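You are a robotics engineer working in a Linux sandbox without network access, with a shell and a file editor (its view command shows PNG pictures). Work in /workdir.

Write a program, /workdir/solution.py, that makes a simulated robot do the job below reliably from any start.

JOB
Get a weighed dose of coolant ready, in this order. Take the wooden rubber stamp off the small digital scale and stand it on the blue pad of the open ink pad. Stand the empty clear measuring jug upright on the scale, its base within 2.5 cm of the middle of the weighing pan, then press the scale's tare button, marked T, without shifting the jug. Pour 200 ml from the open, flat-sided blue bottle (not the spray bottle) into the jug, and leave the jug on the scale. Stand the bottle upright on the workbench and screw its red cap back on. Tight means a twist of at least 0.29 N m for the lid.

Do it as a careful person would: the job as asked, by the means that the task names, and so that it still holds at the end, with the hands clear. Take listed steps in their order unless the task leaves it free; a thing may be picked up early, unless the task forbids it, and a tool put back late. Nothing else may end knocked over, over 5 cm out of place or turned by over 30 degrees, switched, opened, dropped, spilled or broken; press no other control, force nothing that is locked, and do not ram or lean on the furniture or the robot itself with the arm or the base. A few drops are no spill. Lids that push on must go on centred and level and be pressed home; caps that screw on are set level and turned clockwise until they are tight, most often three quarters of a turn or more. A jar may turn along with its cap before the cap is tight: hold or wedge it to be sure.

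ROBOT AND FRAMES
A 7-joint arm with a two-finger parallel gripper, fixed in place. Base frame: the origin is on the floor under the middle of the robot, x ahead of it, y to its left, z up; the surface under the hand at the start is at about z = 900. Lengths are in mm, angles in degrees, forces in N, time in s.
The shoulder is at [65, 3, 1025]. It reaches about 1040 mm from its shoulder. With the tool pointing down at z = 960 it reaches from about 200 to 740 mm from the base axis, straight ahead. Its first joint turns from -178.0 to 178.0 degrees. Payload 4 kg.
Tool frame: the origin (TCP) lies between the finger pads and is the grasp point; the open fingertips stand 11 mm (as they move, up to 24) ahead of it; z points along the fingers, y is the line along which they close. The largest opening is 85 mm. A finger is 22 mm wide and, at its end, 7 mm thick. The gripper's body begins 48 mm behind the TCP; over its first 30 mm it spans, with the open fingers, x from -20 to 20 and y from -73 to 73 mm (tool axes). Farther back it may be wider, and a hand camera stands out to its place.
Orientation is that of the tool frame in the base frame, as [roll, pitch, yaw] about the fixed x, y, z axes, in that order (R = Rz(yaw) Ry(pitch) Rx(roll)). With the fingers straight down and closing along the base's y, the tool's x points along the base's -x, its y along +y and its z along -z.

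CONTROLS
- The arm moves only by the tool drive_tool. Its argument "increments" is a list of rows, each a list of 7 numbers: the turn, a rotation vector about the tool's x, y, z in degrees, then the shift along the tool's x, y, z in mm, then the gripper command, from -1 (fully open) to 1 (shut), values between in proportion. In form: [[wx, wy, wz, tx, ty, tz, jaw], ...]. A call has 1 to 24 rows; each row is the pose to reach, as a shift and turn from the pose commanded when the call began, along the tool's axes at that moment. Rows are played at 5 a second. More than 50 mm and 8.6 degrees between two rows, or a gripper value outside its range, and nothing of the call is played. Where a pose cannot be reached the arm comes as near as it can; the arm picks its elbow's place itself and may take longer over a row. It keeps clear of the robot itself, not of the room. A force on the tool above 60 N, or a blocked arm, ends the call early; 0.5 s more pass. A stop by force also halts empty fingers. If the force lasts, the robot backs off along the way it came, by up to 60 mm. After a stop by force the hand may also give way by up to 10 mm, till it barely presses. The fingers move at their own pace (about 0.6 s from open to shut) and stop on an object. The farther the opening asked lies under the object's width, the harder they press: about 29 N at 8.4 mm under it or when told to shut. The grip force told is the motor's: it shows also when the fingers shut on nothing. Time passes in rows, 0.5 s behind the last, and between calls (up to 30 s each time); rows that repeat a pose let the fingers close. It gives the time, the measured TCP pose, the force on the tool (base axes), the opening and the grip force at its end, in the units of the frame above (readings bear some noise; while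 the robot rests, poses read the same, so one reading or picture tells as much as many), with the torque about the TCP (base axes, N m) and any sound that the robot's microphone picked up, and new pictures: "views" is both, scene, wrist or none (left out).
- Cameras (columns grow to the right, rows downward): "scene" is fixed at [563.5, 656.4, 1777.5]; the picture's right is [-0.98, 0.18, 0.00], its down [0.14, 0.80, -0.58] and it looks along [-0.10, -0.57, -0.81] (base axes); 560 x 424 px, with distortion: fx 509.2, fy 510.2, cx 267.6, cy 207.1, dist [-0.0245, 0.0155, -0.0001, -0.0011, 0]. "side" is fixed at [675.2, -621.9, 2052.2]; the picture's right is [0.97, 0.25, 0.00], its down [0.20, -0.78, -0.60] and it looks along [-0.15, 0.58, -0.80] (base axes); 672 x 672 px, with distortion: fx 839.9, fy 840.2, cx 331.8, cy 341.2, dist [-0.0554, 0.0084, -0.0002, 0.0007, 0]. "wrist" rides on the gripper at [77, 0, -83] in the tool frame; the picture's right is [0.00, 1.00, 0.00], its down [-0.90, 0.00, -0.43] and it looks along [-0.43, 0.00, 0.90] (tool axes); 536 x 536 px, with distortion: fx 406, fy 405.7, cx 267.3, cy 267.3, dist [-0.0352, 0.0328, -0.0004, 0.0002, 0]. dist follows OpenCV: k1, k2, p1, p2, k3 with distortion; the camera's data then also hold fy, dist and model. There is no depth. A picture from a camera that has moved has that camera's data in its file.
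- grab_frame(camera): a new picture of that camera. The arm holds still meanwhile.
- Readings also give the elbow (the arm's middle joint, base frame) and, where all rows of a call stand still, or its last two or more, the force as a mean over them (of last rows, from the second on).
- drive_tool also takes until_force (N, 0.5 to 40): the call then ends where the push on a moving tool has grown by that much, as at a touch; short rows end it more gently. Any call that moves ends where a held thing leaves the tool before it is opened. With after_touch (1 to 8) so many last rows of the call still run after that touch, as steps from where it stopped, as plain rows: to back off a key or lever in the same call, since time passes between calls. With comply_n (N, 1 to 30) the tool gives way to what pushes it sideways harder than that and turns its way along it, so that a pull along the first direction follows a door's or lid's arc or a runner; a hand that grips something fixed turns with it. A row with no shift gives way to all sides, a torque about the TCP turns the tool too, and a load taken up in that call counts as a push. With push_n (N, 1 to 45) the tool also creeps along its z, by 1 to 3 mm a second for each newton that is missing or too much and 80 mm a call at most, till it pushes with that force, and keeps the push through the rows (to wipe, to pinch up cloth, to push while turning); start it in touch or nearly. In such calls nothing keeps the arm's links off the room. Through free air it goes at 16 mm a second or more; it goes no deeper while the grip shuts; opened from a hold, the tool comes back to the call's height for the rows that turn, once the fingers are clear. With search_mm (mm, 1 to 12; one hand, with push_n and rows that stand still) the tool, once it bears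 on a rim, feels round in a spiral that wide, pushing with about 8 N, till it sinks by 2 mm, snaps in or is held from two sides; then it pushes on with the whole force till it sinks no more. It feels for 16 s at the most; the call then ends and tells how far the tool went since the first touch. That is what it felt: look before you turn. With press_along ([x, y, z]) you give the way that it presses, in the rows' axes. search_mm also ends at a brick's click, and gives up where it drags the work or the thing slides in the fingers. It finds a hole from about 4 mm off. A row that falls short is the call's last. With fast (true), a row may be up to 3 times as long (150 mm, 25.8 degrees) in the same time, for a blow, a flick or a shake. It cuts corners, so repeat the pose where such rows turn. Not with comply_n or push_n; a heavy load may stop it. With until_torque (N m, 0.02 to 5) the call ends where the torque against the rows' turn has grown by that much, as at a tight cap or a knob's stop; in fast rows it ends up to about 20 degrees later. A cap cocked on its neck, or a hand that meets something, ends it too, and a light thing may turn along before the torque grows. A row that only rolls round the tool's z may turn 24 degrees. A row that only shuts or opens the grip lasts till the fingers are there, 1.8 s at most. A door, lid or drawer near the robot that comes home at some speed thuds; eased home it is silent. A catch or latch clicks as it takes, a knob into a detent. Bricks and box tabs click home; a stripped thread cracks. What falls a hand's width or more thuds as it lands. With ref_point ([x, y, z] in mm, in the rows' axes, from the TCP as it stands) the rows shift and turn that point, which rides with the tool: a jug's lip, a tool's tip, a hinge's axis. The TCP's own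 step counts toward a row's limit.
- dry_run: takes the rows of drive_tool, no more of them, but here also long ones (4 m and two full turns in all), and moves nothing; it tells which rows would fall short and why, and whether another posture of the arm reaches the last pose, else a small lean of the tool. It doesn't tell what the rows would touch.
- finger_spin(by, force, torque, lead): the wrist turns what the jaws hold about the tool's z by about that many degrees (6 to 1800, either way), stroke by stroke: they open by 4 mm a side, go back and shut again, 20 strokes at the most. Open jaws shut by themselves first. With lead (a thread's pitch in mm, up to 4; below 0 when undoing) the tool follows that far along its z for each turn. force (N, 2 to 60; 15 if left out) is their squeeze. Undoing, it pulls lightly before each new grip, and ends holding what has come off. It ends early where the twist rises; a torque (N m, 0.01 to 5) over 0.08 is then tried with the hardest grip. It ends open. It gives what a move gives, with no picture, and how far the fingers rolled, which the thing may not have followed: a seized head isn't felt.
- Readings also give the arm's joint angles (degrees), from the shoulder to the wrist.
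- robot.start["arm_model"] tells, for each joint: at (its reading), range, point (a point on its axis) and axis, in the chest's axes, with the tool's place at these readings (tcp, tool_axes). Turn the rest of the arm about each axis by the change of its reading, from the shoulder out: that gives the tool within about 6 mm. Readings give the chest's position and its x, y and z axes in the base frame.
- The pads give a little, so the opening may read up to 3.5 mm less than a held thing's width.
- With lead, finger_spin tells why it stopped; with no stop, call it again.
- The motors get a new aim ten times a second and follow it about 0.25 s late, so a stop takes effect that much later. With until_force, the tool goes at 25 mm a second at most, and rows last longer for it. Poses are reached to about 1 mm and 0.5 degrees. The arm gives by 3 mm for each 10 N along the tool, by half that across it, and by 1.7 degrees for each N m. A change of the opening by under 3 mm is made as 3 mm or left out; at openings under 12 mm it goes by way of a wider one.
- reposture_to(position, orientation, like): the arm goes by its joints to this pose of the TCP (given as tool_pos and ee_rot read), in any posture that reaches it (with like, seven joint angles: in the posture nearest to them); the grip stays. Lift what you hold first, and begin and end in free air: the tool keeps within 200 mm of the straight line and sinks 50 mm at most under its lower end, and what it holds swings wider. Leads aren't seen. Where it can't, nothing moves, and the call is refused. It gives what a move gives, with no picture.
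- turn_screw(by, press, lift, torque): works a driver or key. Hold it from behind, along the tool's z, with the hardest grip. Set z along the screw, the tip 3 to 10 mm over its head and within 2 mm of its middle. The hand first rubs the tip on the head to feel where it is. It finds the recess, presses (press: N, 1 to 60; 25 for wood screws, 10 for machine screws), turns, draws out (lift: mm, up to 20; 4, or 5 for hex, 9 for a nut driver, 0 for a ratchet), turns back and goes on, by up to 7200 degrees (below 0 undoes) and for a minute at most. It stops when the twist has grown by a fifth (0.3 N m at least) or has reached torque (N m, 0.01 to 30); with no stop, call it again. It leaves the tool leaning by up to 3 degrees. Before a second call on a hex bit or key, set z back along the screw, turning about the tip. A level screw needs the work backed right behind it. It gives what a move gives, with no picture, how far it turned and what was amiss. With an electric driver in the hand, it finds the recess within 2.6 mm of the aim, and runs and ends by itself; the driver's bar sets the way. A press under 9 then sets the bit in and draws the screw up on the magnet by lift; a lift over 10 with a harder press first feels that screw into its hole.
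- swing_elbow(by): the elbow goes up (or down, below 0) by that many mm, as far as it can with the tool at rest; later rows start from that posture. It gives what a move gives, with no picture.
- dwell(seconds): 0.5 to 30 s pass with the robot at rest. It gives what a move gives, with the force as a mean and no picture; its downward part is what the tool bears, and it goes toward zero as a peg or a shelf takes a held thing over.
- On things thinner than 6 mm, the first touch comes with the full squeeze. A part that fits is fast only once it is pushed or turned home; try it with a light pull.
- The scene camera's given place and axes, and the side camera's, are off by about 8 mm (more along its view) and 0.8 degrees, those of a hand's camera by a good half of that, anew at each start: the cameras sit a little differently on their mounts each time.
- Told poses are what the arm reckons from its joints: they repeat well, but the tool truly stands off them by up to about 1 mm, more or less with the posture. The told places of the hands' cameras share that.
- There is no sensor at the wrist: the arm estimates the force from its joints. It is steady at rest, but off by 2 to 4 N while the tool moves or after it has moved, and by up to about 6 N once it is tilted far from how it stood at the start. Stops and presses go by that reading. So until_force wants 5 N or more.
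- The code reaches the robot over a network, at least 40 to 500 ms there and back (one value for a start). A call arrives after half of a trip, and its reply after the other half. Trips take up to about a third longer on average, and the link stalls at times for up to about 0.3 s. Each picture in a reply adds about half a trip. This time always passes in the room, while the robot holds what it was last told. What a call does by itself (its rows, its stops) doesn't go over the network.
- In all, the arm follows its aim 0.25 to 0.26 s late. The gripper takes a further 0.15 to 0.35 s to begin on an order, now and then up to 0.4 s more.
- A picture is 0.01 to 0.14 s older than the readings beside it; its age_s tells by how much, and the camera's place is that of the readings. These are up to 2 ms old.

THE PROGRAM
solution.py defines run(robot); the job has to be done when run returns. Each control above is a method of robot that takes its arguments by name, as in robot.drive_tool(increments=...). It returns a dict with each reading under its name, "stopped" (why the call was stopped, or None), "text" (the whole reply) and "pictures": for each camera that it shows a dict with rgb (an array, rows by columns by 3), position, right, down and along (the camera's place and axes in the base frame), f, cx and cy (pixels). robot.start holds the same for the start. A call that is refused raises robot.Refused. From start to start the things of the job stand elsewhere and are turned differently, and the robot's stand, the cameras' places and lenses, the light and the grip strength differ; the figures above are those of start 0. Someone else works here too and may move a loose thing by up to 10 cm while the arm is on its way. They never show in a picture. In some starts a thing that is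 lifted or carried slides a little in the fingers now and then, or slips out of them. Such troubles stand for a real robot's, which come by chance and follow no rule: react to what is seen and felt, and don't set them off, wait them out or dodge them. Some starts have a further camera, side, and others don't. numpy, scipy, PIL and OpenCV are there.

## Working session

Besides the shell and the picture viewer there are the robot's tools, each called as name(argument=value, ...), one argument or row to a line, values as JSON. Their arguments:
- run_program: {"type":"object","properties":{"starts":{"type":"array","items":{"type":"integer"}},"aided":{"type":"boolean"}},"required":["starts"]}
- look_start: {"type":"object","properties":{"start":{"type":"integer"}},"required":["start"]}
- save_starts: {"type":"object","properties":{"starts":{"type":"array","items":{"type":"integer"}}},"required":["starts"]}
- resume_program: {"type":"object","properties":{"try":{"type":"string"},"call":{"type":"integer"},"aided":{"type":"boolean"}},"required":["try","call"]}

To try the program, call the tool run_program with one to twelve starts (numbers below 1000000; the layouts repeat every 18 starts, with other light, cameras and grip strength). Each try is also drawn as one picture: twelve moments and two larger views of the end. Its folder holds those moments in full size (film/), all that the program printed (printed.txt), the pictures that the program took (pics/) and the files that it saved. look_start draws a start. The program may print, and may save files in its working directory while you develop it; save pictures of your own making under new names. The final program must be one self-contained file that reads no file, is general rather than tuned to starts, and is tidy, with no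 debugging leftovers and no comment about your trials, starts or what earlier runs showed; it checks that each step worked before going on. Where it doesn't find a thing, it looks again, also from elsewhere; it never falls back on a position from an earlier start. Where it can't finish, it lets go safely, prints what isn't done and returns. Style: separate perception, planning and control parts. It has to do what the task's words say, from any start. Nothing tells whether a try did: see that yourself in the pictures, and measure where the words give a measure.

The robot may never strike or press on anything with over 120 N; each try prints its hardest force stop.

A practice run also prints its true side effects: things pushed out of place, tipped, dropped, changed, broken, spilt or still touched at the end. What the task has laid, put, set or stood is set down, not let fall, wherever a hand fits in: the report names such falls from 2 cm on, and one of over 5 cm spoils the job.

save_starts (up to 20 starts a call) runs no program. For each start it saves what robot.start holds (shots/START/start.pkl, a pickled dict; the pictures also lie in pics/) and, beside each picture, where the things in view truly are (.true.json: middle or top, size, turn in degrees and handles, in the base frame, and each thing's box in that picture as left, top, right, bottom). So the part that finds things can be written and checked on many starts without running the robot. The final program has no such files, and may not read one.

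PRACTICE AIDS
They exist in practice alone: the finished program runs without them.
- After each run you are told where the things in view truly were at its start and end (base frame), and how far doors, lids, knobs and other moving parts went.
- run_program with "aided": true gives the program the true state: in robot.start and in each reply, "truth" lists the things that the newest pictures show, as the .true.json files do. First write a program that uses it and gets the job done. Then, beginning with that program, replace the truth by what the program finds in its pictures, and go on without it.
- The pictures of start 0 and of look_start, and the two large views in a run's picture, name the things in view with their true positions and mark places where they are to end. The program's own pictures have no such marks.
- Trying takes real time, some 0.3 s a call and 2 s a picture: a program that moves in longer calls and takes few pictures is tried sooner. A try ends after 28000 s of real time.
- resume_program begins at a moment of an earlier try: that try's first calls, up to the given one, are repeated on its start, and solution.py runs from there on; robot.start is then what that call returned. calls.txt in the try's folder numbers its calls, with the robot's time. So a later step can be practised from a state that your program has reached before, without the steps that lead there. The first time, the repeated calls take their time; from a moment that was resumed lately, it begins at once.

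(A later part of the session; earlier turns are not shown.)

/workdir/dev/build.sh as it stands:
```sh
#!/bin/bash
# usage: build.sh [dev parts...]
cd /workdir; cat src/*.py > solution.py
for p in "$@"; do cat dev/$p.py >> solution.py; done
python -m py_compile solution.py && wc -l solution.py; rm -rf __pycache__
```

```bash
cd /workdir; cat src/00_head.py; cat src/40_job.py | head -150
```

```text
"""Weigh out a dose of coolant: clear the scale, tare a jug on it, pour, and cap the bottle.

Lengths are in mm, angles in degrees, forces in N and time in s. A frame is a 4 x 4 matrix.
A thing's frame has its origin in the middle of its foot and its z axis along its height.

The parts of the program:
  geometry    frames and paths
  perception  finds the things in pictures and reads the scale
  planning    the arm's kinematics, clearances, grasps, routes and the pouring poses
  control     moves the arm, meters the dose and does the steps of the job
"""
import itertools
from collections import Counter, namedtuple
from functools import partial

import cv2
import numpy as np
from numpy.linalg import inv, norm
from scipy.optimize import least_squares
from scipy.spatial.transform import Rotation

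# ======================================================================================
# Geometry
# ======================================================================================

UP = np.array([0.0, 0.0, 1.0])
BENCH = 900.0

PAN_HEIGHT = 18.0                           # the scale's origin lies under the middle of its pan
BUTTON = np.array([-104.0, -55.0, 21.0])    # top of the tare button, on the scale
DISPLAY = np.array([-103.5, 1.5, 18.5])     # middle of the display, on the scale
PAD_HEIGHT = 14.0
SUPPORTS = {"scale": ((80, 80), PAN_HEIGHT), "pad": ((55, 36), PAD_HEIGHT)}     # half sizes, height
KNOB_HEIGHT, KNOB_RADIUS = 62.0, 15.7       # the stamp's round knob
JUG_HEIGHT, JUG_RADIUS = 145.0, 60.0
HANDLE_REACH = 94.0                         # the upright bar of the jug's handle, along the jug's x
NECK_HEIGHT, NECK_RADIUS = 210.0, 17.0      # the bottle's flat sides run along its x
CAP_HEIGHT = 22.0
CAP_SEAT, CAP_HOME = 207.5, 205.0           # the cap's foot: set loosely on the neck, and screwed on
TIGHT = 0.29                                # the twist of a tight cap, in N m
OPEN = 85.0                                 # the hand's widest opening


def unit(vectors):
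    return vectors / np.maximum(norm(vectors, axis=-1, keepdims=True), 1e-9)


def shift(x=0.0, y=0.0, z=0.0):
    frame = np.eye(4)
    frame[:3, 3] = x, y, z
    return frame


def turn(axis, degrees):
    i, j = {"x": (1, 2), "y": (2, 0), "z": (0, 1)}[axis]
    cos, sin = np.cos(np.radians(degrees)), np.sin(np.radians(degrees))
    frame = np.eye(4)
    frame[i, i], frame[i, j], frame[j, i], frame[j, j] = cos, -sin, sin, cos
    return frame


def nudge(values):
    """The frame for a shift (three values) and a rotation vector (three more)."""
    frame = shift(*values[:3])
    frame[:3, :3] = cv2.Rodrigues(np.radians(np.asarray(values[3:], float)))[0]
    return frame


def standing(position, yaw):
    return shift(*position) @ turn("z", yaw)


def hand(yaw, lean=0.0):
    """Fingers down with the camera on the side of `yaw`; `lean` swings the fingers that way."""
    return turn("z", yaw) @ turn("y", -lean) @ turn("x", 180)


def apply(frames, points):
    """Points (n, 3) or one point, carried by one frame or by a stack of frames."""
    points = np.asarray(points, float)
    origin = frames[..., :3, 3] if points.ndim == 1 else frames[..., None, :3, 3]
    return points @ np.swapaxes(frames[..., :3, :3], -1, -2) + origin


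def bearing(vector):
    return np.degrees(np.arctan2(vector[1], vector[0]))


def yaw_of(frame):
    return bearing(frame[:, 0])


def tilt_of(frame):
    return np.degrees(np.arccos(np.clip(frame[2, 2], -1, 1)))


def is_toppled(frame):
    return bool(tilt_of(frame) > 45)


def wrap(degrees, period=360.0):
    return (degrees + period / 2) % period - period / 2


def apart(a, b):
    """The distance and the angle between two frames."""
    cos = (np.trace(a[:3, :3].T @ b[:3, :3]) - 1) / 2
    return norm(a[:3, 3] - b[:3, 3]), np.degrees(np.arccos(np.clip(cos, -1, 1)))


def blend(a, b, shares):
    """The frames that lie these shares of the straight way from a to b."""
    shares = np.asarray(shares, float)[:, None]
    twist = Rotation.from_matrix(a[:3, :3].T @ b[:3, :3]).as_rotvec()
    frames = np.tile(np.eye(4), (len(shares), 1, 1))
    frames[:, :3, :3] = a[:3, :3] @ Rotation.from_rotvec(shares * twist).as_matrix()
    frames[:, :3, 3] = a[:3, 3] + shares * (b[:3, 3] - a[:3, 3])
    return frames


def fill_path(keys, mm=25.0, degrees=7.0, eased=False):
    """The frames from key to key in steps of about this size, the first key included."""
    path = [keys[0][None]]
    for a, b in zip(keys, keys[1:]):
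        distance, angle = apart(a, b)
        steps = max(distance / mm, angle / degrees)
        count = max(1, int(np.ceil(max(steps, 2 * np.sqrt(steps)) if eased else steps)))
        shares = np.arange(1, count + 1) / count
        path.append(blend(a, b, shares ** 2 * (3 - 2 * shares) if eased else shares))
    return np.concatenate(path)


def slab(length, width, corner, z, at=(0.0, 0.0), count=28):
    """Points round a level rectangle with rounded corners."""
    angles = (np.arange(count) + 0.5) * 2 * np.pi / count
    way = np.column_stack([np.cos(angles), np.sin(angles)])
    flat = np.sign(way) * (np.array([length, width]) / 2 - corner) + corner * way + at
    return np.column_stack([flat, np.full(count, float(z))])


def ring(radius, z, at=(0.0, 0.0), count=28):
    return slab(2 * radius, 2 * radius, radius, z, at, count)


WRIST_CAMERA = shift(77, 0, -83) @ turn("y", -25.46) @ turn("z", 90)     # in the tool's frame


def fingertip_reach(opening):
    return np.interp(opening, [0, 40, 60, OPEN], [24, 22, 18, 11])


def finger_parts(opening):
    """Convex parts, in the tool's frame, that enclose the fingers with a little to spare."""
    pad, tip = opening / 2, fingertip_reach(opening)
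    sections = [(13, pad - 2.5, pad + 9, tip + 2), (14, pad - 2.5, pad + 15, tip - 38),
                (21, pad - 5, pad + 27, tip - 50), (22, pad / 2 - 4, pad / 2 + 52, -66)]
    corners = [np.array([(x, y, z) for x in (half, -half) for y in (inner, outer)])
               for half, inner, outer, z in sections]
    return [np.vstack(pair) * [1, side, 1] for pair in zip(corners, corners[1:]) for side in (1, -1)]


class Handler:
    """Looks for things and handles them, keeping track of where they are and of the way back."""

    LOOSE = ("scale", "pad", "stamp", "jug", "bottle", "cap")

    def __init__(self, robot):
        self.kinematics = Kinematics(robot.start["chest position"])
        self.arm = Arm(robot, self.kinematics)
        self.eyes = Eyes()
        self.cameras = [name for name in ("wrist", "side", "scene") if name in robot.start["pictures"]]
        self.places = {}            # the frame of each thing, as last seen
        self.doubtful = set()       # things that may not be there any more
        self.vouched = set()        # things that were doubted, but had not moved
        self.planner = Planner(self.kinematics, self.places)
        self.held = None            # the name of the thing in the hand, and the plan that took it
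        self.grams = 0              # the scale's last reading
        self.way_back = []          # actions that, last one first, put things back and free the hand

    # ---- moving

    def travel(self, posture):
        spheres, ignore = hand_spheres(self.arm.gap), ()
        if self.held:
            name, plan = self.held
            spheres, ignore = laden_spheres(name, plan.grip, plan.width), (name,)
        all_known = self.places.keys() - self.doubtful >= set(self.LOOSE)
        floor = OVER_CLUTTER if all_known else OVER_THINGS if self.places else OVER_ALL
        route = self.planner.route(self.arm.joints, posture, spheres, ignore, floor=floor)
        self.follow(need(route, "the arm has no free way"))

    def follow(self, route):
        for stop in route:
            if self.held:
                self.way_back.append(partial(self.arm.repose, self.arm.joints))
            self.arm.repose(stop)
            self.check_hold()

    def advance(self, *keys, pace=0.8):
        for key in keys:
            self.mark(pace)
            self.arm.move(key, pace=pace)
            self.check_hold()

    def mark(self, pace=1.0):
        self.way_back.append(partial(self.arm.move, self.arm.tool, pace=pace))

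    def go_back(self):
        while self.way_back:
            self.way_back.pop()()
            self.check_hold()

    # ---- looking

    def look(self):
        load = []
        if self.held:
            name, plan = self.held
            load = [apply(inv(plan.grip), part * [1.15, 1.15, 1.03]) for part in LOOKS[name].body if name != "jug"]
        return self.eyes.hand_view(self.arm.picture("wrist"), self.arm.gap, load)

    def look_round(self):
        """Pictures of the whole bench from above."""
        headings = np.linspace(-68, 60, 5)
        reach = min(6 * self.planner.leeway, 12) * self.planner.chance.random()
        here = self.kinematics.bearing_to(self.arm.tool[:3, 3])
        self.travel(self.kinematics.overview(np.clip(here, headings[0], headings[-1])))
        self.arm.grip(OPEN)
        pictures = []
        for heading in headings[::-1] if here > 0 else headings:
            self.arm.repose(self.kinematics.overview(heading, reach))
            pictures.append(self.arm.picture("wrist"))
        return pictures

    def visit(self, name, frame, distance, swing):
        """Bring the hand's camera to a view of a thing at this frame, if there is such a view."""
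        point = apply(frame, LOOKS[name].probes.mean(0) / 2)
        posture = self.planner.viewpoint(point, self.arm.joints, distance, swing, (name, "stamp", "scale"))
        if posture is not None:
            self.travel(posture)
            self.arm.grip(OPEN)

    def standing_loose(self):
        """The loose things that are not in the hand. A capped bottle goes by its cap."""
        apart_from = [self.held and self.held[0], cap_is_on_neck(self.places) and "bottle"]
        return [name for name in self.LOOSE if name not in apart_from]

    def confirm(self, *names, slack=12.0):
        """Check in a new picture that these things are still in their places, and note just where."""
        view = self.look()
        others = [name for name in self.standing_loose() if name not in names]
        for name in [*names, *others]:
            old = self.places[name]
            found = self.eyes.fit(name, [view], old)
            if name in self.vouched and found is None:
                continue
            if name in others:
                if found is None and self.eyes.has_moved(name, view, self.places):
                    self.doubtful.add(name)
            elif found is None or apart(found, old)[0] > slack:
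                self.doubtful.add(name)
            else:
                self.places[name] = found
        self.settle_doubts()

    def settle_doubts(self):
        need(not self.doubtful, f"not where it was: the {', the '.join(sorted(self.doubtful))}")

    def outlooks(self, name):
        """Where a lost thing may be, and from which side to look: first about its old place."""
        if name in self.places:
            yield from ((self.places[name], swing) for swing in (0, 50, -50))
        views = [self.eyes.hand_view(picture, OPEN) for picture in self.look_round()]
        yield from itertools.product(self.eyes.hunches(name, views, self.places)[:3], (-25, 25))

    def locate(self, name):
        """Look for a thing until it is found."""
        for frame, swing in self.outlooks(name):
            self.visit(name, frame, 440, swing)
            found = self.eyes.find_near(name, self.look(), self.places, frame)
            if found is not None:
                unmoved = name in self.places and apart(found, self.places[name])[0] < 6
                (self.vouched.add if unmoved else self.vouched.discard)(name)
                self.doubtful.discard(name)
                self.places[name] = found
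                return
        raise Setback(f"the {name} is not to be seen")

    def weigh(self, likely=range(1000)):
        """The scale's reading, by the first camera that shows a likely one, or None."""
        for camera in self.cameras:
            if camera == "wrist":
                grams = Display.read(self.look(), self.places["scale"], 10)
            else:
                grams = Display.read(View(self.arm.picture(camera)), self.places["scale"], 36)
            if grams in likely:
                self.grams = grams
                return grams
        return None

    # ---- handling

    def come_up(self, plan, name, *beside):
        """Bring the hand before a thing, looking at two stops that all is still in its place."""
        self.arm.grip(plan.opening)
        self.travel(plan.posture)
        self.confirm(name, *beside)
        self.advance(self.places[name] @ plan.lead[1], pace=1.0)
        self.confirm(name, *beside)

    def check_hold(self):
```

```bash
cd /workdir; cat src/40_job.py | tail -n +151; cat src/35_doser.py
```

```text
        if self.held:
            name, plan = self.held
            in_place = abs(self.arm.gap - plan.width) < 4.2 and not self.arm.lost_hold
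            need(in_place, f"the {name} is not in the fingers as it should be")

    def take(self, name, plan):
        """Grasp a thing and lift it to the first frame of its way."""
        self.come_up(plan, name)
        self.vouched.discard(name)
        self.doubtful.add(name)
        for key in [*plan.lead[2:], plan.grip]:
            self.mark()
            need(not self.arm.feel(self.places[name] @ key, 9), f"the hand met something at the {name}")
        self.doubtful.discard(name)
        self.arm.grip(0)
        self.held = name, plan
        self.way_back += [self.release, partial(self.lower, self.arm.tool)]
        self.check_hold()
        lifted = plan.way[0] @ plan.grip
        self.arm.move(shift(*self.arm.tool[:2, 3] - lifted[:2, 3]) @ lifted, pace=0.6)
        self.check_hold()

    def lower(self, tool):
        """Lower the held thing till it stands, with the tool about at this frame."""
        height = self.arm.tool[2, 3] - tool[2, 3]
        if height > 3:
            self.arm.move(shift(z=min(48, height)) @ tool, pace=0.8)
            for force in (5, 7):
                self.arm.feel(shift(z=-14) @ tool, force, 2.5)
                if self.arm.tool[2, 3] < tool[2, 3] + 9:
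                    break

    def release(self):
        self.arm.grip(self.held[1].opening)
        self.held = None

    def withdraw(self, distance=RETREAT):
        self.way_back = []
        self.arm.move(self.arm.tool @ shift(z=-distance))

    def transfer(self, name, plan, onto=None):
        """Move a thing by a plan, and see where it stands then."""
        self.take(name, plan)
        self.advance(*(plan.way[1:-1] @ plan.grip))
        goal = plan.way[-1]
        if onto:
            on_it = inv(self.places[onto]) @ goal
            self.confirm(onto)
            goal = self.places[onto] @ on_it
        self.mark()
        self.lower(goal @ plan.grip)
        self.release()
        self.places[name] = goal
        self.withdraw()
        self.confirm(name)

    def give_up_hold(self):
        """Free the hand of a thing that has slipped out, though the fingers may have caught it anew."""
        name, plan = self.held
        below = ground(self.places, [self.arm.tool[:3, 3]])[0]
        self.places[name] = standing(below, yaw_of(self.arm.tool @ inv(plan.grip)))
        self.held = None
        self.way_back = [partial(self.arm.rise_to, self.arm.tool[2, 3] + 60), partial(self.arm.grip, plan.opening)]
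        if self.arm.gap > 3:
            top = self.places[name][2, 3] + skin(name)[:, 2].max()
            self.arm.feel(at_height(self.arm.tool, min(top, self.arm.tool[2, 3]) - 15), 6, 2.5)

    def recover(self):
        """Put back what is held, and bring the hand into the open."""
        while self.way_back:
            try:
                if self.held:
                    name, plan = self.held
                    self.doubtful.add(name)
                    self.arm.wait(0.5)
                    if self.arm.lost_hold or self.arm.gap < plan.width / 2:
                        self.give_up_hold()
                self.go_back()
            except Exception as setback:
                print(f"While backing off: {setback}.")


class Job(Handler):
    """The steps of the job. Each looks before it acts, checks its result and can be done anew."""

    FIRM_STROKES = 3

    def __init__(self, robot):
        super().__init__(robot)
        self.surveyed = self.tared = self.dosed = self.inspected = False
        self.firm_strokes = 0
        self.first_places = {}

    def open_steps(self):
        """The steps that remain, in their order, each with its purpose."""
        steps = [(self.surveyed, self.survey, "find the things"),
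                 (self.surveyed and stamp_is_on_pad(self.places), self.move_stamp, "stand the stamp on the ink pad"),
                 (self.surveyed and jug_is_on_pan(self.places), self.move_jug, "stand the jug on the scale"),
                 (self.tared, self.tare, "tare the scale"),
                 (self.dosed, self.pour, "pour the dose and stand the bottle on the bench"),
                 (self.surveyed and cap_is_on_neck(self.places), self.put_cap_on, "screw the cap on"),
                 (self.firm_strokes >= self.FIRM_STROKES, self.tighten_cap, "tighten the cap"),
                 (self.inspected, self.inspect, "check the result")]
        return [(step, purpose) for done, step, purpose in steps if not done]

    def survey(self):
        pictures = self.look_round()
        self.eyes.calibrate(pictures)
        self.places.update(self.eyes.find_all())
        scale = need(self.places.get("scale"), "the scale is not to be seen")
        for offset, distance, swing in (((-40, 400), 480, 0), ((260, 80), 480, 0), ((), 400, -55), ((), 400, 55)):
            self.visit("scale", scale @ shift(*offset), distance, swing)
            pictures.append(self.arm.picture("wrist"))
        need(self.eyes.calibrate(pictures), "the hand's camera cannot be calibrated")
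        self.planner.camera = WRIST_CAMERA @ self.eyes.mount
        self.places.update(self.eyes.find_all())
        for name in self.LOOSE:
            if name not in self.places:
                self.locate(name)
        self.first_places = dict(self.places)
        self.surveyed = True

    def restand(self, name, planning):
        """Move a thing to a bare spot of the bench where the hand gets at it better."""
        known = [self.first_places[other][:3, 3] for other in ("bottle", "jug")]
        plan = planning(partial(self.eyes.bench.bare, known=known), self.arm.joints)
        self.transfer(name, need(plan, f"there is no room to take the {name}"))

    def move_stamp(self):
        for _ in range(2):
            if is_toppled(self.places["stamp"]):
                self.restand("stamp", self.planner.restand_stamp)
        need(not is_toppled(self.places["stamp"]), "the stamp lies on its side")
        self.transfer("stamp", need(self.planner.stamp_to_pad(self.arm.joints), "the pad is out of reach"), "pad")
        need(stamp_is_on_pad(self.places), "the stamp is not squarely on the pad")

    def move_jug(self):
        if is_toppled(self.places["jug"]):
            self.restand("jug", self.planner.stand_jug_up)
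        plan = self.planner.jug_to_scale(self.arm.joints)
        if plan is None:
            self.restand("jug", self.planner.restand_jug)
            plan = need(self.planner.jug_to_scale(self.arm.joints), "the jug is out of reach")
        self.transfer("jug", plan, "scale")
        self.tared = self.tared and self.grams > 2
        need(jug_is_on_pan(self.places), "the jug is not in the middle of the pan")

    def tare(self):
        plan = need(self.planner.press(self.arm.joints), "the tare button is out of reach")
        self.come_up(plan, "scale", "jug")
        self.mark()
        pressed = self.places["scale"] @ plan.grip @ shift(z=9)
        need(not self.arm.feel(pressed @ shift(z=-25), 9), "the hand met something over the button")
        need(self.arm.feel(pressed, 7 + 2 * self.planner.leeway, 2.5), "the fingers missed the button")
        self.go_back()
        self.arm.grip(OPEN)
        self.confirm("jug")
        need(self.weigh(range(2)), "the scale does not show zero")
        self.tared = True

    def pour(self):
        pour = self.planner.pour(self.arm.joints)
        if pour is None:
            self.restand("bottle", self.planner.restand_bottle)
            pour = need(self.planner.pour(self.arm.joints), "there is no room to take the bottle")
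        self.places["bottle"] = pour.bottle
        self.take("bottle", pour.plan)
        self.follow(pour.route)
        doser = Doser(self.arm, pour.arc, self.watch_bottle, self.weigh, self.grams)
        self.way_back.append(partial(doser.swing_to, SAFE_TILT))
        for tilt in (SAFE_TILT, FIRST_TILT):
            doser.swing_to(tilt)
            self.watch_bottle()
            self.watch_jug()
        print(f"The scale shows {doser.pour()} g.")
        self.dosed = True
        self.go_back()
        self.confirm("bottle")

    def watch_bottle(self):
        self.check_hold()
        need(self.eyes.holds_bottle(self.arm.picture("wrist"), self.arm.gap, BODY_GRIP), "the bottle has slid")

    def watch_jug(self):
        """The held bottle hides the jug from the hand's camera, so the fixed ones must check on it."""
        pictures = [] if "jug" in self.vouched else [self.arm.picture(camera) for camera in self.cameras[1:]]
        if any(self.eyes.jug_has_moved(picture, self.places) for picture in pictures):
            self.doubtful.add("jug")
        self.settle_doubts()

    def put_cap_on(self):
        if self.planner.capping_posture() is None or self.planner.bottle_crowds_cap(self.arm.joints):
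            self.restand("bottle", self.planner.restand_bottle)
        self.take("cap", need(self.planner.lift_cap(self.arm.joints), "the cap is out of reach"))
        self.travel(need(self.planner.capping_posture(), "the neck is out of reach"))
        self.confirm("bottle")
        above = self.arm.tool[2, 3]
        self.seat_cap()
        self.held, self.places["cap"] = None, self.places["bottle"] @ shift(z=CAP_HOME)
        self.way_back = [partial(self.arm.rise_to, above), partial(self.arm.grip, OPEN)]
        room_to_turn = self.arm.joints[6] - self.kinematics.LOW[6]
        self.twist(min(room_to_turn, 275), step=14, push=min(0.7 * self.arm.squeeze, 25), torque=2 * TIGHT)
        self.go_back()
        self.confirm("cap")

    def seat_cap(self):
        """Set the held cap on the neck, dabbing round the aim in a spiral till it sinks."""
        cap = self.eyes.held_cap(self.arm.picture("wrist"), self.arm.gap, self.held[1].grip)
        seat = shift(*apply(self.places["bottle"], (0, 0, CAP_SEAT)) - cap[:3, 3]) @ self.arm.tool
        self.mark()
        for dab in range(45):
            aim = shift(*0.75 * np.sqrt(dab) * turn("z", 137.5 * dab)[:3, 0]) @ seat
            self.arm.move(shift(z=21) @ aim, pace=0.6)
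            need(self.arm.feel(shift(z=-10) @ aim, 6, 2.0), "the cap missed the neck")
            self.check_hold()
            if self.arm.tool[2, 3] < seat[2, 3] + 6:
                return
        raise Setback("the cap does not go onto the neck")

    def twist(self, degrees, step, push, torque):
        """Turn clockwise under a push, and tell whether the twist grew to this torque."""
        self.arm.hold_still(4, push_n=float(push))
        self.arm.roll(degrees, step, push_n=float(push), until_torque=torque)
        reached = "torque" in self.arm.stopped
        self.arm.hold_still(3, push_n=2)
        return reached

    def tighten_cap(self):
        """Twist the cap by its top, where a hard push holds the bottle fast on the bench.

        The arm's sense of torque is rough, so it must feel the cap tight in several strokes.
        """
        for stroke in range(12):
            if stroke % 4 == 0:
                self.travel(need(self.planner.capping_posture("cap"), "the cap is out of reach"))
            self.confirm("cap")
            touch = shift(*self.places["cap"][:3, 3]) @ shift(z=CAP_HEIGHT + 24) @ hand(yaw_of(self.arm.tool))
            self.way_back = [partial(self.arm.rise_to, self.arm.tool[2, 3]), partial(self.arm.grip, OPEN)]
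            self.arm.grip(18)
            self.arm.move(shift(z=16) @ touch, pace=0.6)
            need(self.arm.feel(shift(z=-8) @ touch, 6, 2.0), "the fingers missed the cap")
            self.firm_strokes += self.twist(50, step=4, push=45, torque=TIGHT + 0.1)
            self.go_back()
            if self.firm_strokes >= self.FIRM_STROKES:
                self.confirm("cap")
                return
        raise Setback("the cap does not get tight")

    def inspect(self):
        views = [self.eyes.hand_view(picture, OPEN) for picture in self.look_round()]
        for name in self.standing_loose():
            found = self.eyes.fit(name, views, self.places[name])
            if name not in self.vouched and (found is None or apart(found, self.places[name])[0] > 9):
                self.doubtful.add(name)
        self.settle_doubts()
        self.inspected = True

    def work(self):
        """Do the open steps, beginning anew after a setback, and return those that remain."""
        setbacks = Counter()
        while self.open_steps() and max(setbacks.values(), default=0) < 8:
            try:
                for name in filter(self.doubtful.__contains__, self.LOOSE):
                    self.locate(name)
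                self.open_steps()[0][0]()
                self.vouched.clear()
                self.planner.leeway = self.eyes.leeway = 0
            except Exception as setback:
                print(f"Setback: {setback}.")
                purpose = self.open_steps()[0][1]
                self.planner.leeway = self.eyes.leeway = setbacks[purpose]
                setbacks[purpose] += 1
                self.recover()
        return self.open_steps()


def stamp_is_on_pad(places):
    foot = apply(inv(places["pad"]) @ places["stamp"], slab(62, 32, 1, 0))
    return bool((np.abs(foot[:, :2]) < (47, 28)).all()) and not is_toppled(places["stamp"])


def jug_is_on_pan(places):
    return bool(norm((places["jug"] - places["scale"])[:2, 3]) < 15)


def cap_is_on_neck(places):
    return bool(places["cap"][2, 3] > BENCH + CAP_HOME / 2)


def run(robot):
    for _, purpose in Job(robot).work():
        print(f"Not done: {purpose}.")
class Doser:
    """Tips the held bottle until the scale shows the dose. A ml of the coolant weighs a gram."""

    DOSE, SHORTFALL = 200, 5
    GRAMS_PER_DEGREE = 60.0     # well over what a further degree lets out, so that steps stay short
    FORESIGHT = 4.0             # for how long a stream is counted on to go on by itself
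    AFTERFLOW = 0.6             # for how long the reading goes on rising, once the bottle is told back
    SETTLING = 0.025            # the share by which the scale overstates liquid that still moves
    MOST_STALLS = 5             # readings without a gain, with the bottle tipped as far as the arm can

    def __init__(self, arm, arc, watch_bottle, weigh, grams):
        self.arm, self.arc = arm, arc
        self.watch_bottle, self.weigh = watch_bottle, weigh
        self.tilt, self.aim = SAFE_TILT, FIRST_TILT
        self.grams, self.stalls = grams, 0

    def swing_to(self, tilt):
        frames = self.arc.frames(self.tilt, tilt)[1:]
        self.tilt = max(self.tilt, tilt)
        self.arm.glide(frames @ BODY_GRIP)
        self.tilt = tilt

    def _read_at(self, tilt):
        """Bring the bottle to a tilt, gently if that is forward, and read the scale."""
        if tilt == self.tilt:
            self.arm.hold_still(1, views="wrist")
        else:
            path = fill_path([self.arm.tool, self.arc.frame(tilt) @ BODY_GRIP], 30, 3.5 if tilt > self.tilt else 5.5)
            self.tilt = tilt
            self.arm.drive(path[1:], views="wrist")
        need(not self.arm.stopped, f"the arm was stopped ({self.arm.stopped})")
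        self.watch_bottle()
        return self.weigh(range(round(0.9 * self.grams) - 8, self.grams + 100))

    def _tip(self, step):
        """Tip by a step, unless it is very small, and weigh: from farther back if glare hides the digits."""
        if abs(step) >= 0.12:
            self.aim = min(self.aim + step, self.arc.last_tilt)
        readings = map(self._read_at, np.arange(self.aim, FIRST_TILT - 6, -5))
        self.grams = need(next((grams for grams in readings if grams is not None), None), "the scale cannot be read")

    def _goal(self):
        """The reading to aim at, if all that is in the jug now has settled."""
        return self.DOSE + self.SETTLING * (self.DOSE - self.grams)

    def _stream(self):
        """Keep up a stream that thins toward the end."""
        rate, goal, least_step = 0.0, self._goal(), 0.45
        while self.grams + self.AFTERFLOW * rate < goal - 2 and self.stalls < self.MOST_STALLS:
            grams, clock = self.grams, self.arm.clock
            step = (goal - grams - self.FORESIGHT * rate) / self.GRAMS_PER_DEGREE
            if step < -0.5:
                self._tip(3 * step)
            else:
                self._tip(np.clip(step, 0, 0.7) if rate > 2 else np.clip(step, least_step, 1.5))
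            rate = max(self.grams - grams, 0) / (self.arm.clock - clock)
            if rate:
                least_step = 0.18
            elif self.grams < grams - 1:
                goal = self._goal()
            self.stalls += self.aim >= self.arc.last_tilt and not rate

    def _is_short(self):
        return self.grams < self.DOSE - self.SHORTFALL

    def pour(self):
        """Pour, let the reading settle, and top up if need be."""
        for resume in (0, 9, 9, 9):
            self._tip(resume)
            if self._is_short():
                self._stream()
                for step in (-5, -5, 0, 0):
                    self._tip(step)
            if not self._is_short():
                return self.grams
            need(self.stalls < self.MOST_STALLS, "no more comes out of the bottle")
        raise Setback("the dose is still short")
```

```bash
cd /workdir; cat dev/x4.py; cat dev/rec.py | head -70; python dev/lint.py
```

```text
# ---------------------------------------------------------------- dev: lay the jug down, then let the job mend it
def dev_run(robot):
    J=Job(robot); J.survey(); J.move_stamp(); pl=J.planner; start=J.places['jug']
    rng=np.random.default_rng(int(abs(start[0,3])*100))
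    bare=partial(J.eyes.bench.bare,known=[J.first_places[o][:3,3] for o in ('bottle','jug')])
    spots=pl._free_spots('jug',bare,100)[:30:3]
    goals=[standing(s,yaw)@a for s in spots for yaw in range(0,360,30) for a in JUG_LYING]
    options=[]
    for place,facing,lean,side in itertools.product((45,75,105,135),(90,-90),(35,47,58),(1,-1)):
        grip=turn('z',side*place)@shift(JUG_RADIUS-2,0,JUG_HEIGHT-15)@turn('y',4)@hand(facing,lean)@shift(z=-6)
        options+=[(30*rng.random()+0.1*sum(apart(start,g)),grip,g) for g in goals if keeps_off_bench(g@grip)]
    plan=pl.transfer('jug',options,42.0,RIM_WIDTH,J.arm.joints,above=45.0)
    if plan is None: return print('no plan to lay it down')
    J.take('jug',plan); J.advance(*(plan.way[1:-1]@plan.grip)); J.lower(plan.way[-1]@plan.grip); J.release(); J.withdraw()
    print('laid at',plan.way[-1][:3,3],bearing(plan.way[-1][:,2]),round(robot.last['clock']))
    J.places['jug']=standing((*apply(plan.way[-1],(0,0,0))[:2],BENCH),0); J.doubtful.add('jug')
    steps=J.open_steps; J.open_steps=lambda:[s for s in steps() if 'jug' in s[1]]
    print(J.work())


# ---------------------------------------------------------------- dev recorder
import pickle as _pk, sys as _sys, time as _time, traceback as _tb
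np.set_printoptions(precision=1, suppress=True, linewidth=200)
class Rec:
    def __init__(s, robot):
        s.r = robot; s.start = robot.start; s.Refused = robot.Refused; s.log = []; s.T = {}; s.last = robot.start; s.f = open('trace.txt', 'w')
        s.note('start', {}, robot.start)
    def note(s, name, kw, rep):
        t = rep.get('truth')
        if t:
            for x in (t['things'] if isinstance(t, dict) else t): s.T[x['name']] = x
        if 'tool_pos' in rep: s.last = rep
        fr = _sys._getframe(); st = []
        while fr: st.append(fr.f_code.co_name); fr = fr.f_back
        st = [x for x in st[2:][::-1] if x[0] not in '<_' and x not in ('run', 'main', 'attempt', 'picture', 'work')]
        e = dict(name=name, where='/'.join(st), kw=kw, T=dict(s.T), rep={k: v for k, v in s.last.items() if k not in ('pictures', 'truth')}, taken=rep.get('taken'))
        e['pics'] = {c: {**p, 'rgb': cv2.imencode('.png', p['rgb'], [cv2.IMWRITE_PNG_COMPRESSION, 0])[1]} for c, p in (rep.get('pictures') or {}).items()}
        J = globals().get('JOB')
        if J is not None and hasattr(J, 'places'): e['places'] = dict(J.places)
        s.log.append(e)
        r = s.last
        if name == 'grab_frame': line = '      picture ' + kw['camera']
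        else:
            extra = [l[:150] for l in rep.get('text', '').split('\n') if l.split(':')[0] not in ('clock', 'tool_pos', 'ee_rot', 'wrist_force', 'moment', 'finger_gap', 'finger_force', 'joint angles', 'elbow', 'chest position', 'chest axes', 'mean force') and not l.startswith('joints allow')]
            line = f"{r['clock']:.1f} {name[:6]} p{r['tool_pos']} F{r['wrist_force']} Mz{r['moment'][2]} gap {r['finger_gap']}/{r['finger_force']} q{[round(x) for x in r['joint angles']]} {extra or ''}"
        if 'like' in kw: line += ' miss %.0f' % np.abs(np.subtract(kw['like'], r['joint angles'])).max()
        print(len(s.log) - 1, e['where'], line, file=s.f, flush=True)
    def __getattr__(s, name):
        f = getattr(s.r, name)
        def call(**kw):
            try: rep = f(**kw)
            except s.Refused as x:
                print('REFUSED', name, x, np.round(kw.get('like',0)), file=s.f, flush=True); raise
            s.note(name, kw, rep); return rep
        return call
_init = Job.__init__
def _new_init(self, robot):
    global JOB
    JOB = self; _init(self, robot)
Job.__init__ = _new_init
_run = run
def run(robot):
    global REC
    REC = Rec(robot); t = _time.time()
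    try: globals().get('dev_run', _run)(REC)
    except Exception: _tb.print_exc(file=_sys.stdout)
    finally:
        _pk.dump(REC.log, open('log.pkl', 'wb')); print('calls', len(REC.log), 'pictures', sum(len(e['pics']) for e in REC.log), 'clock', REC.last['clock'], 'real', round(_time.time() - t), 'cpu', round(_time.process_time()))
[]
```

```bash
cd /workdir; dev/build.sh; python dev/lint.py; rm -rf tmp/src_1730; cp -r src tmp/src_1730; md5sum solution.py; grep -c "truth\|pickle" solution.py; df -h . | tail -1
```

```text
1969 solution.py
[]
611a68caae03a4ac4695277a60658ff6  solution.py
0
/dev/vda        252G   15G   67G  18% /
```

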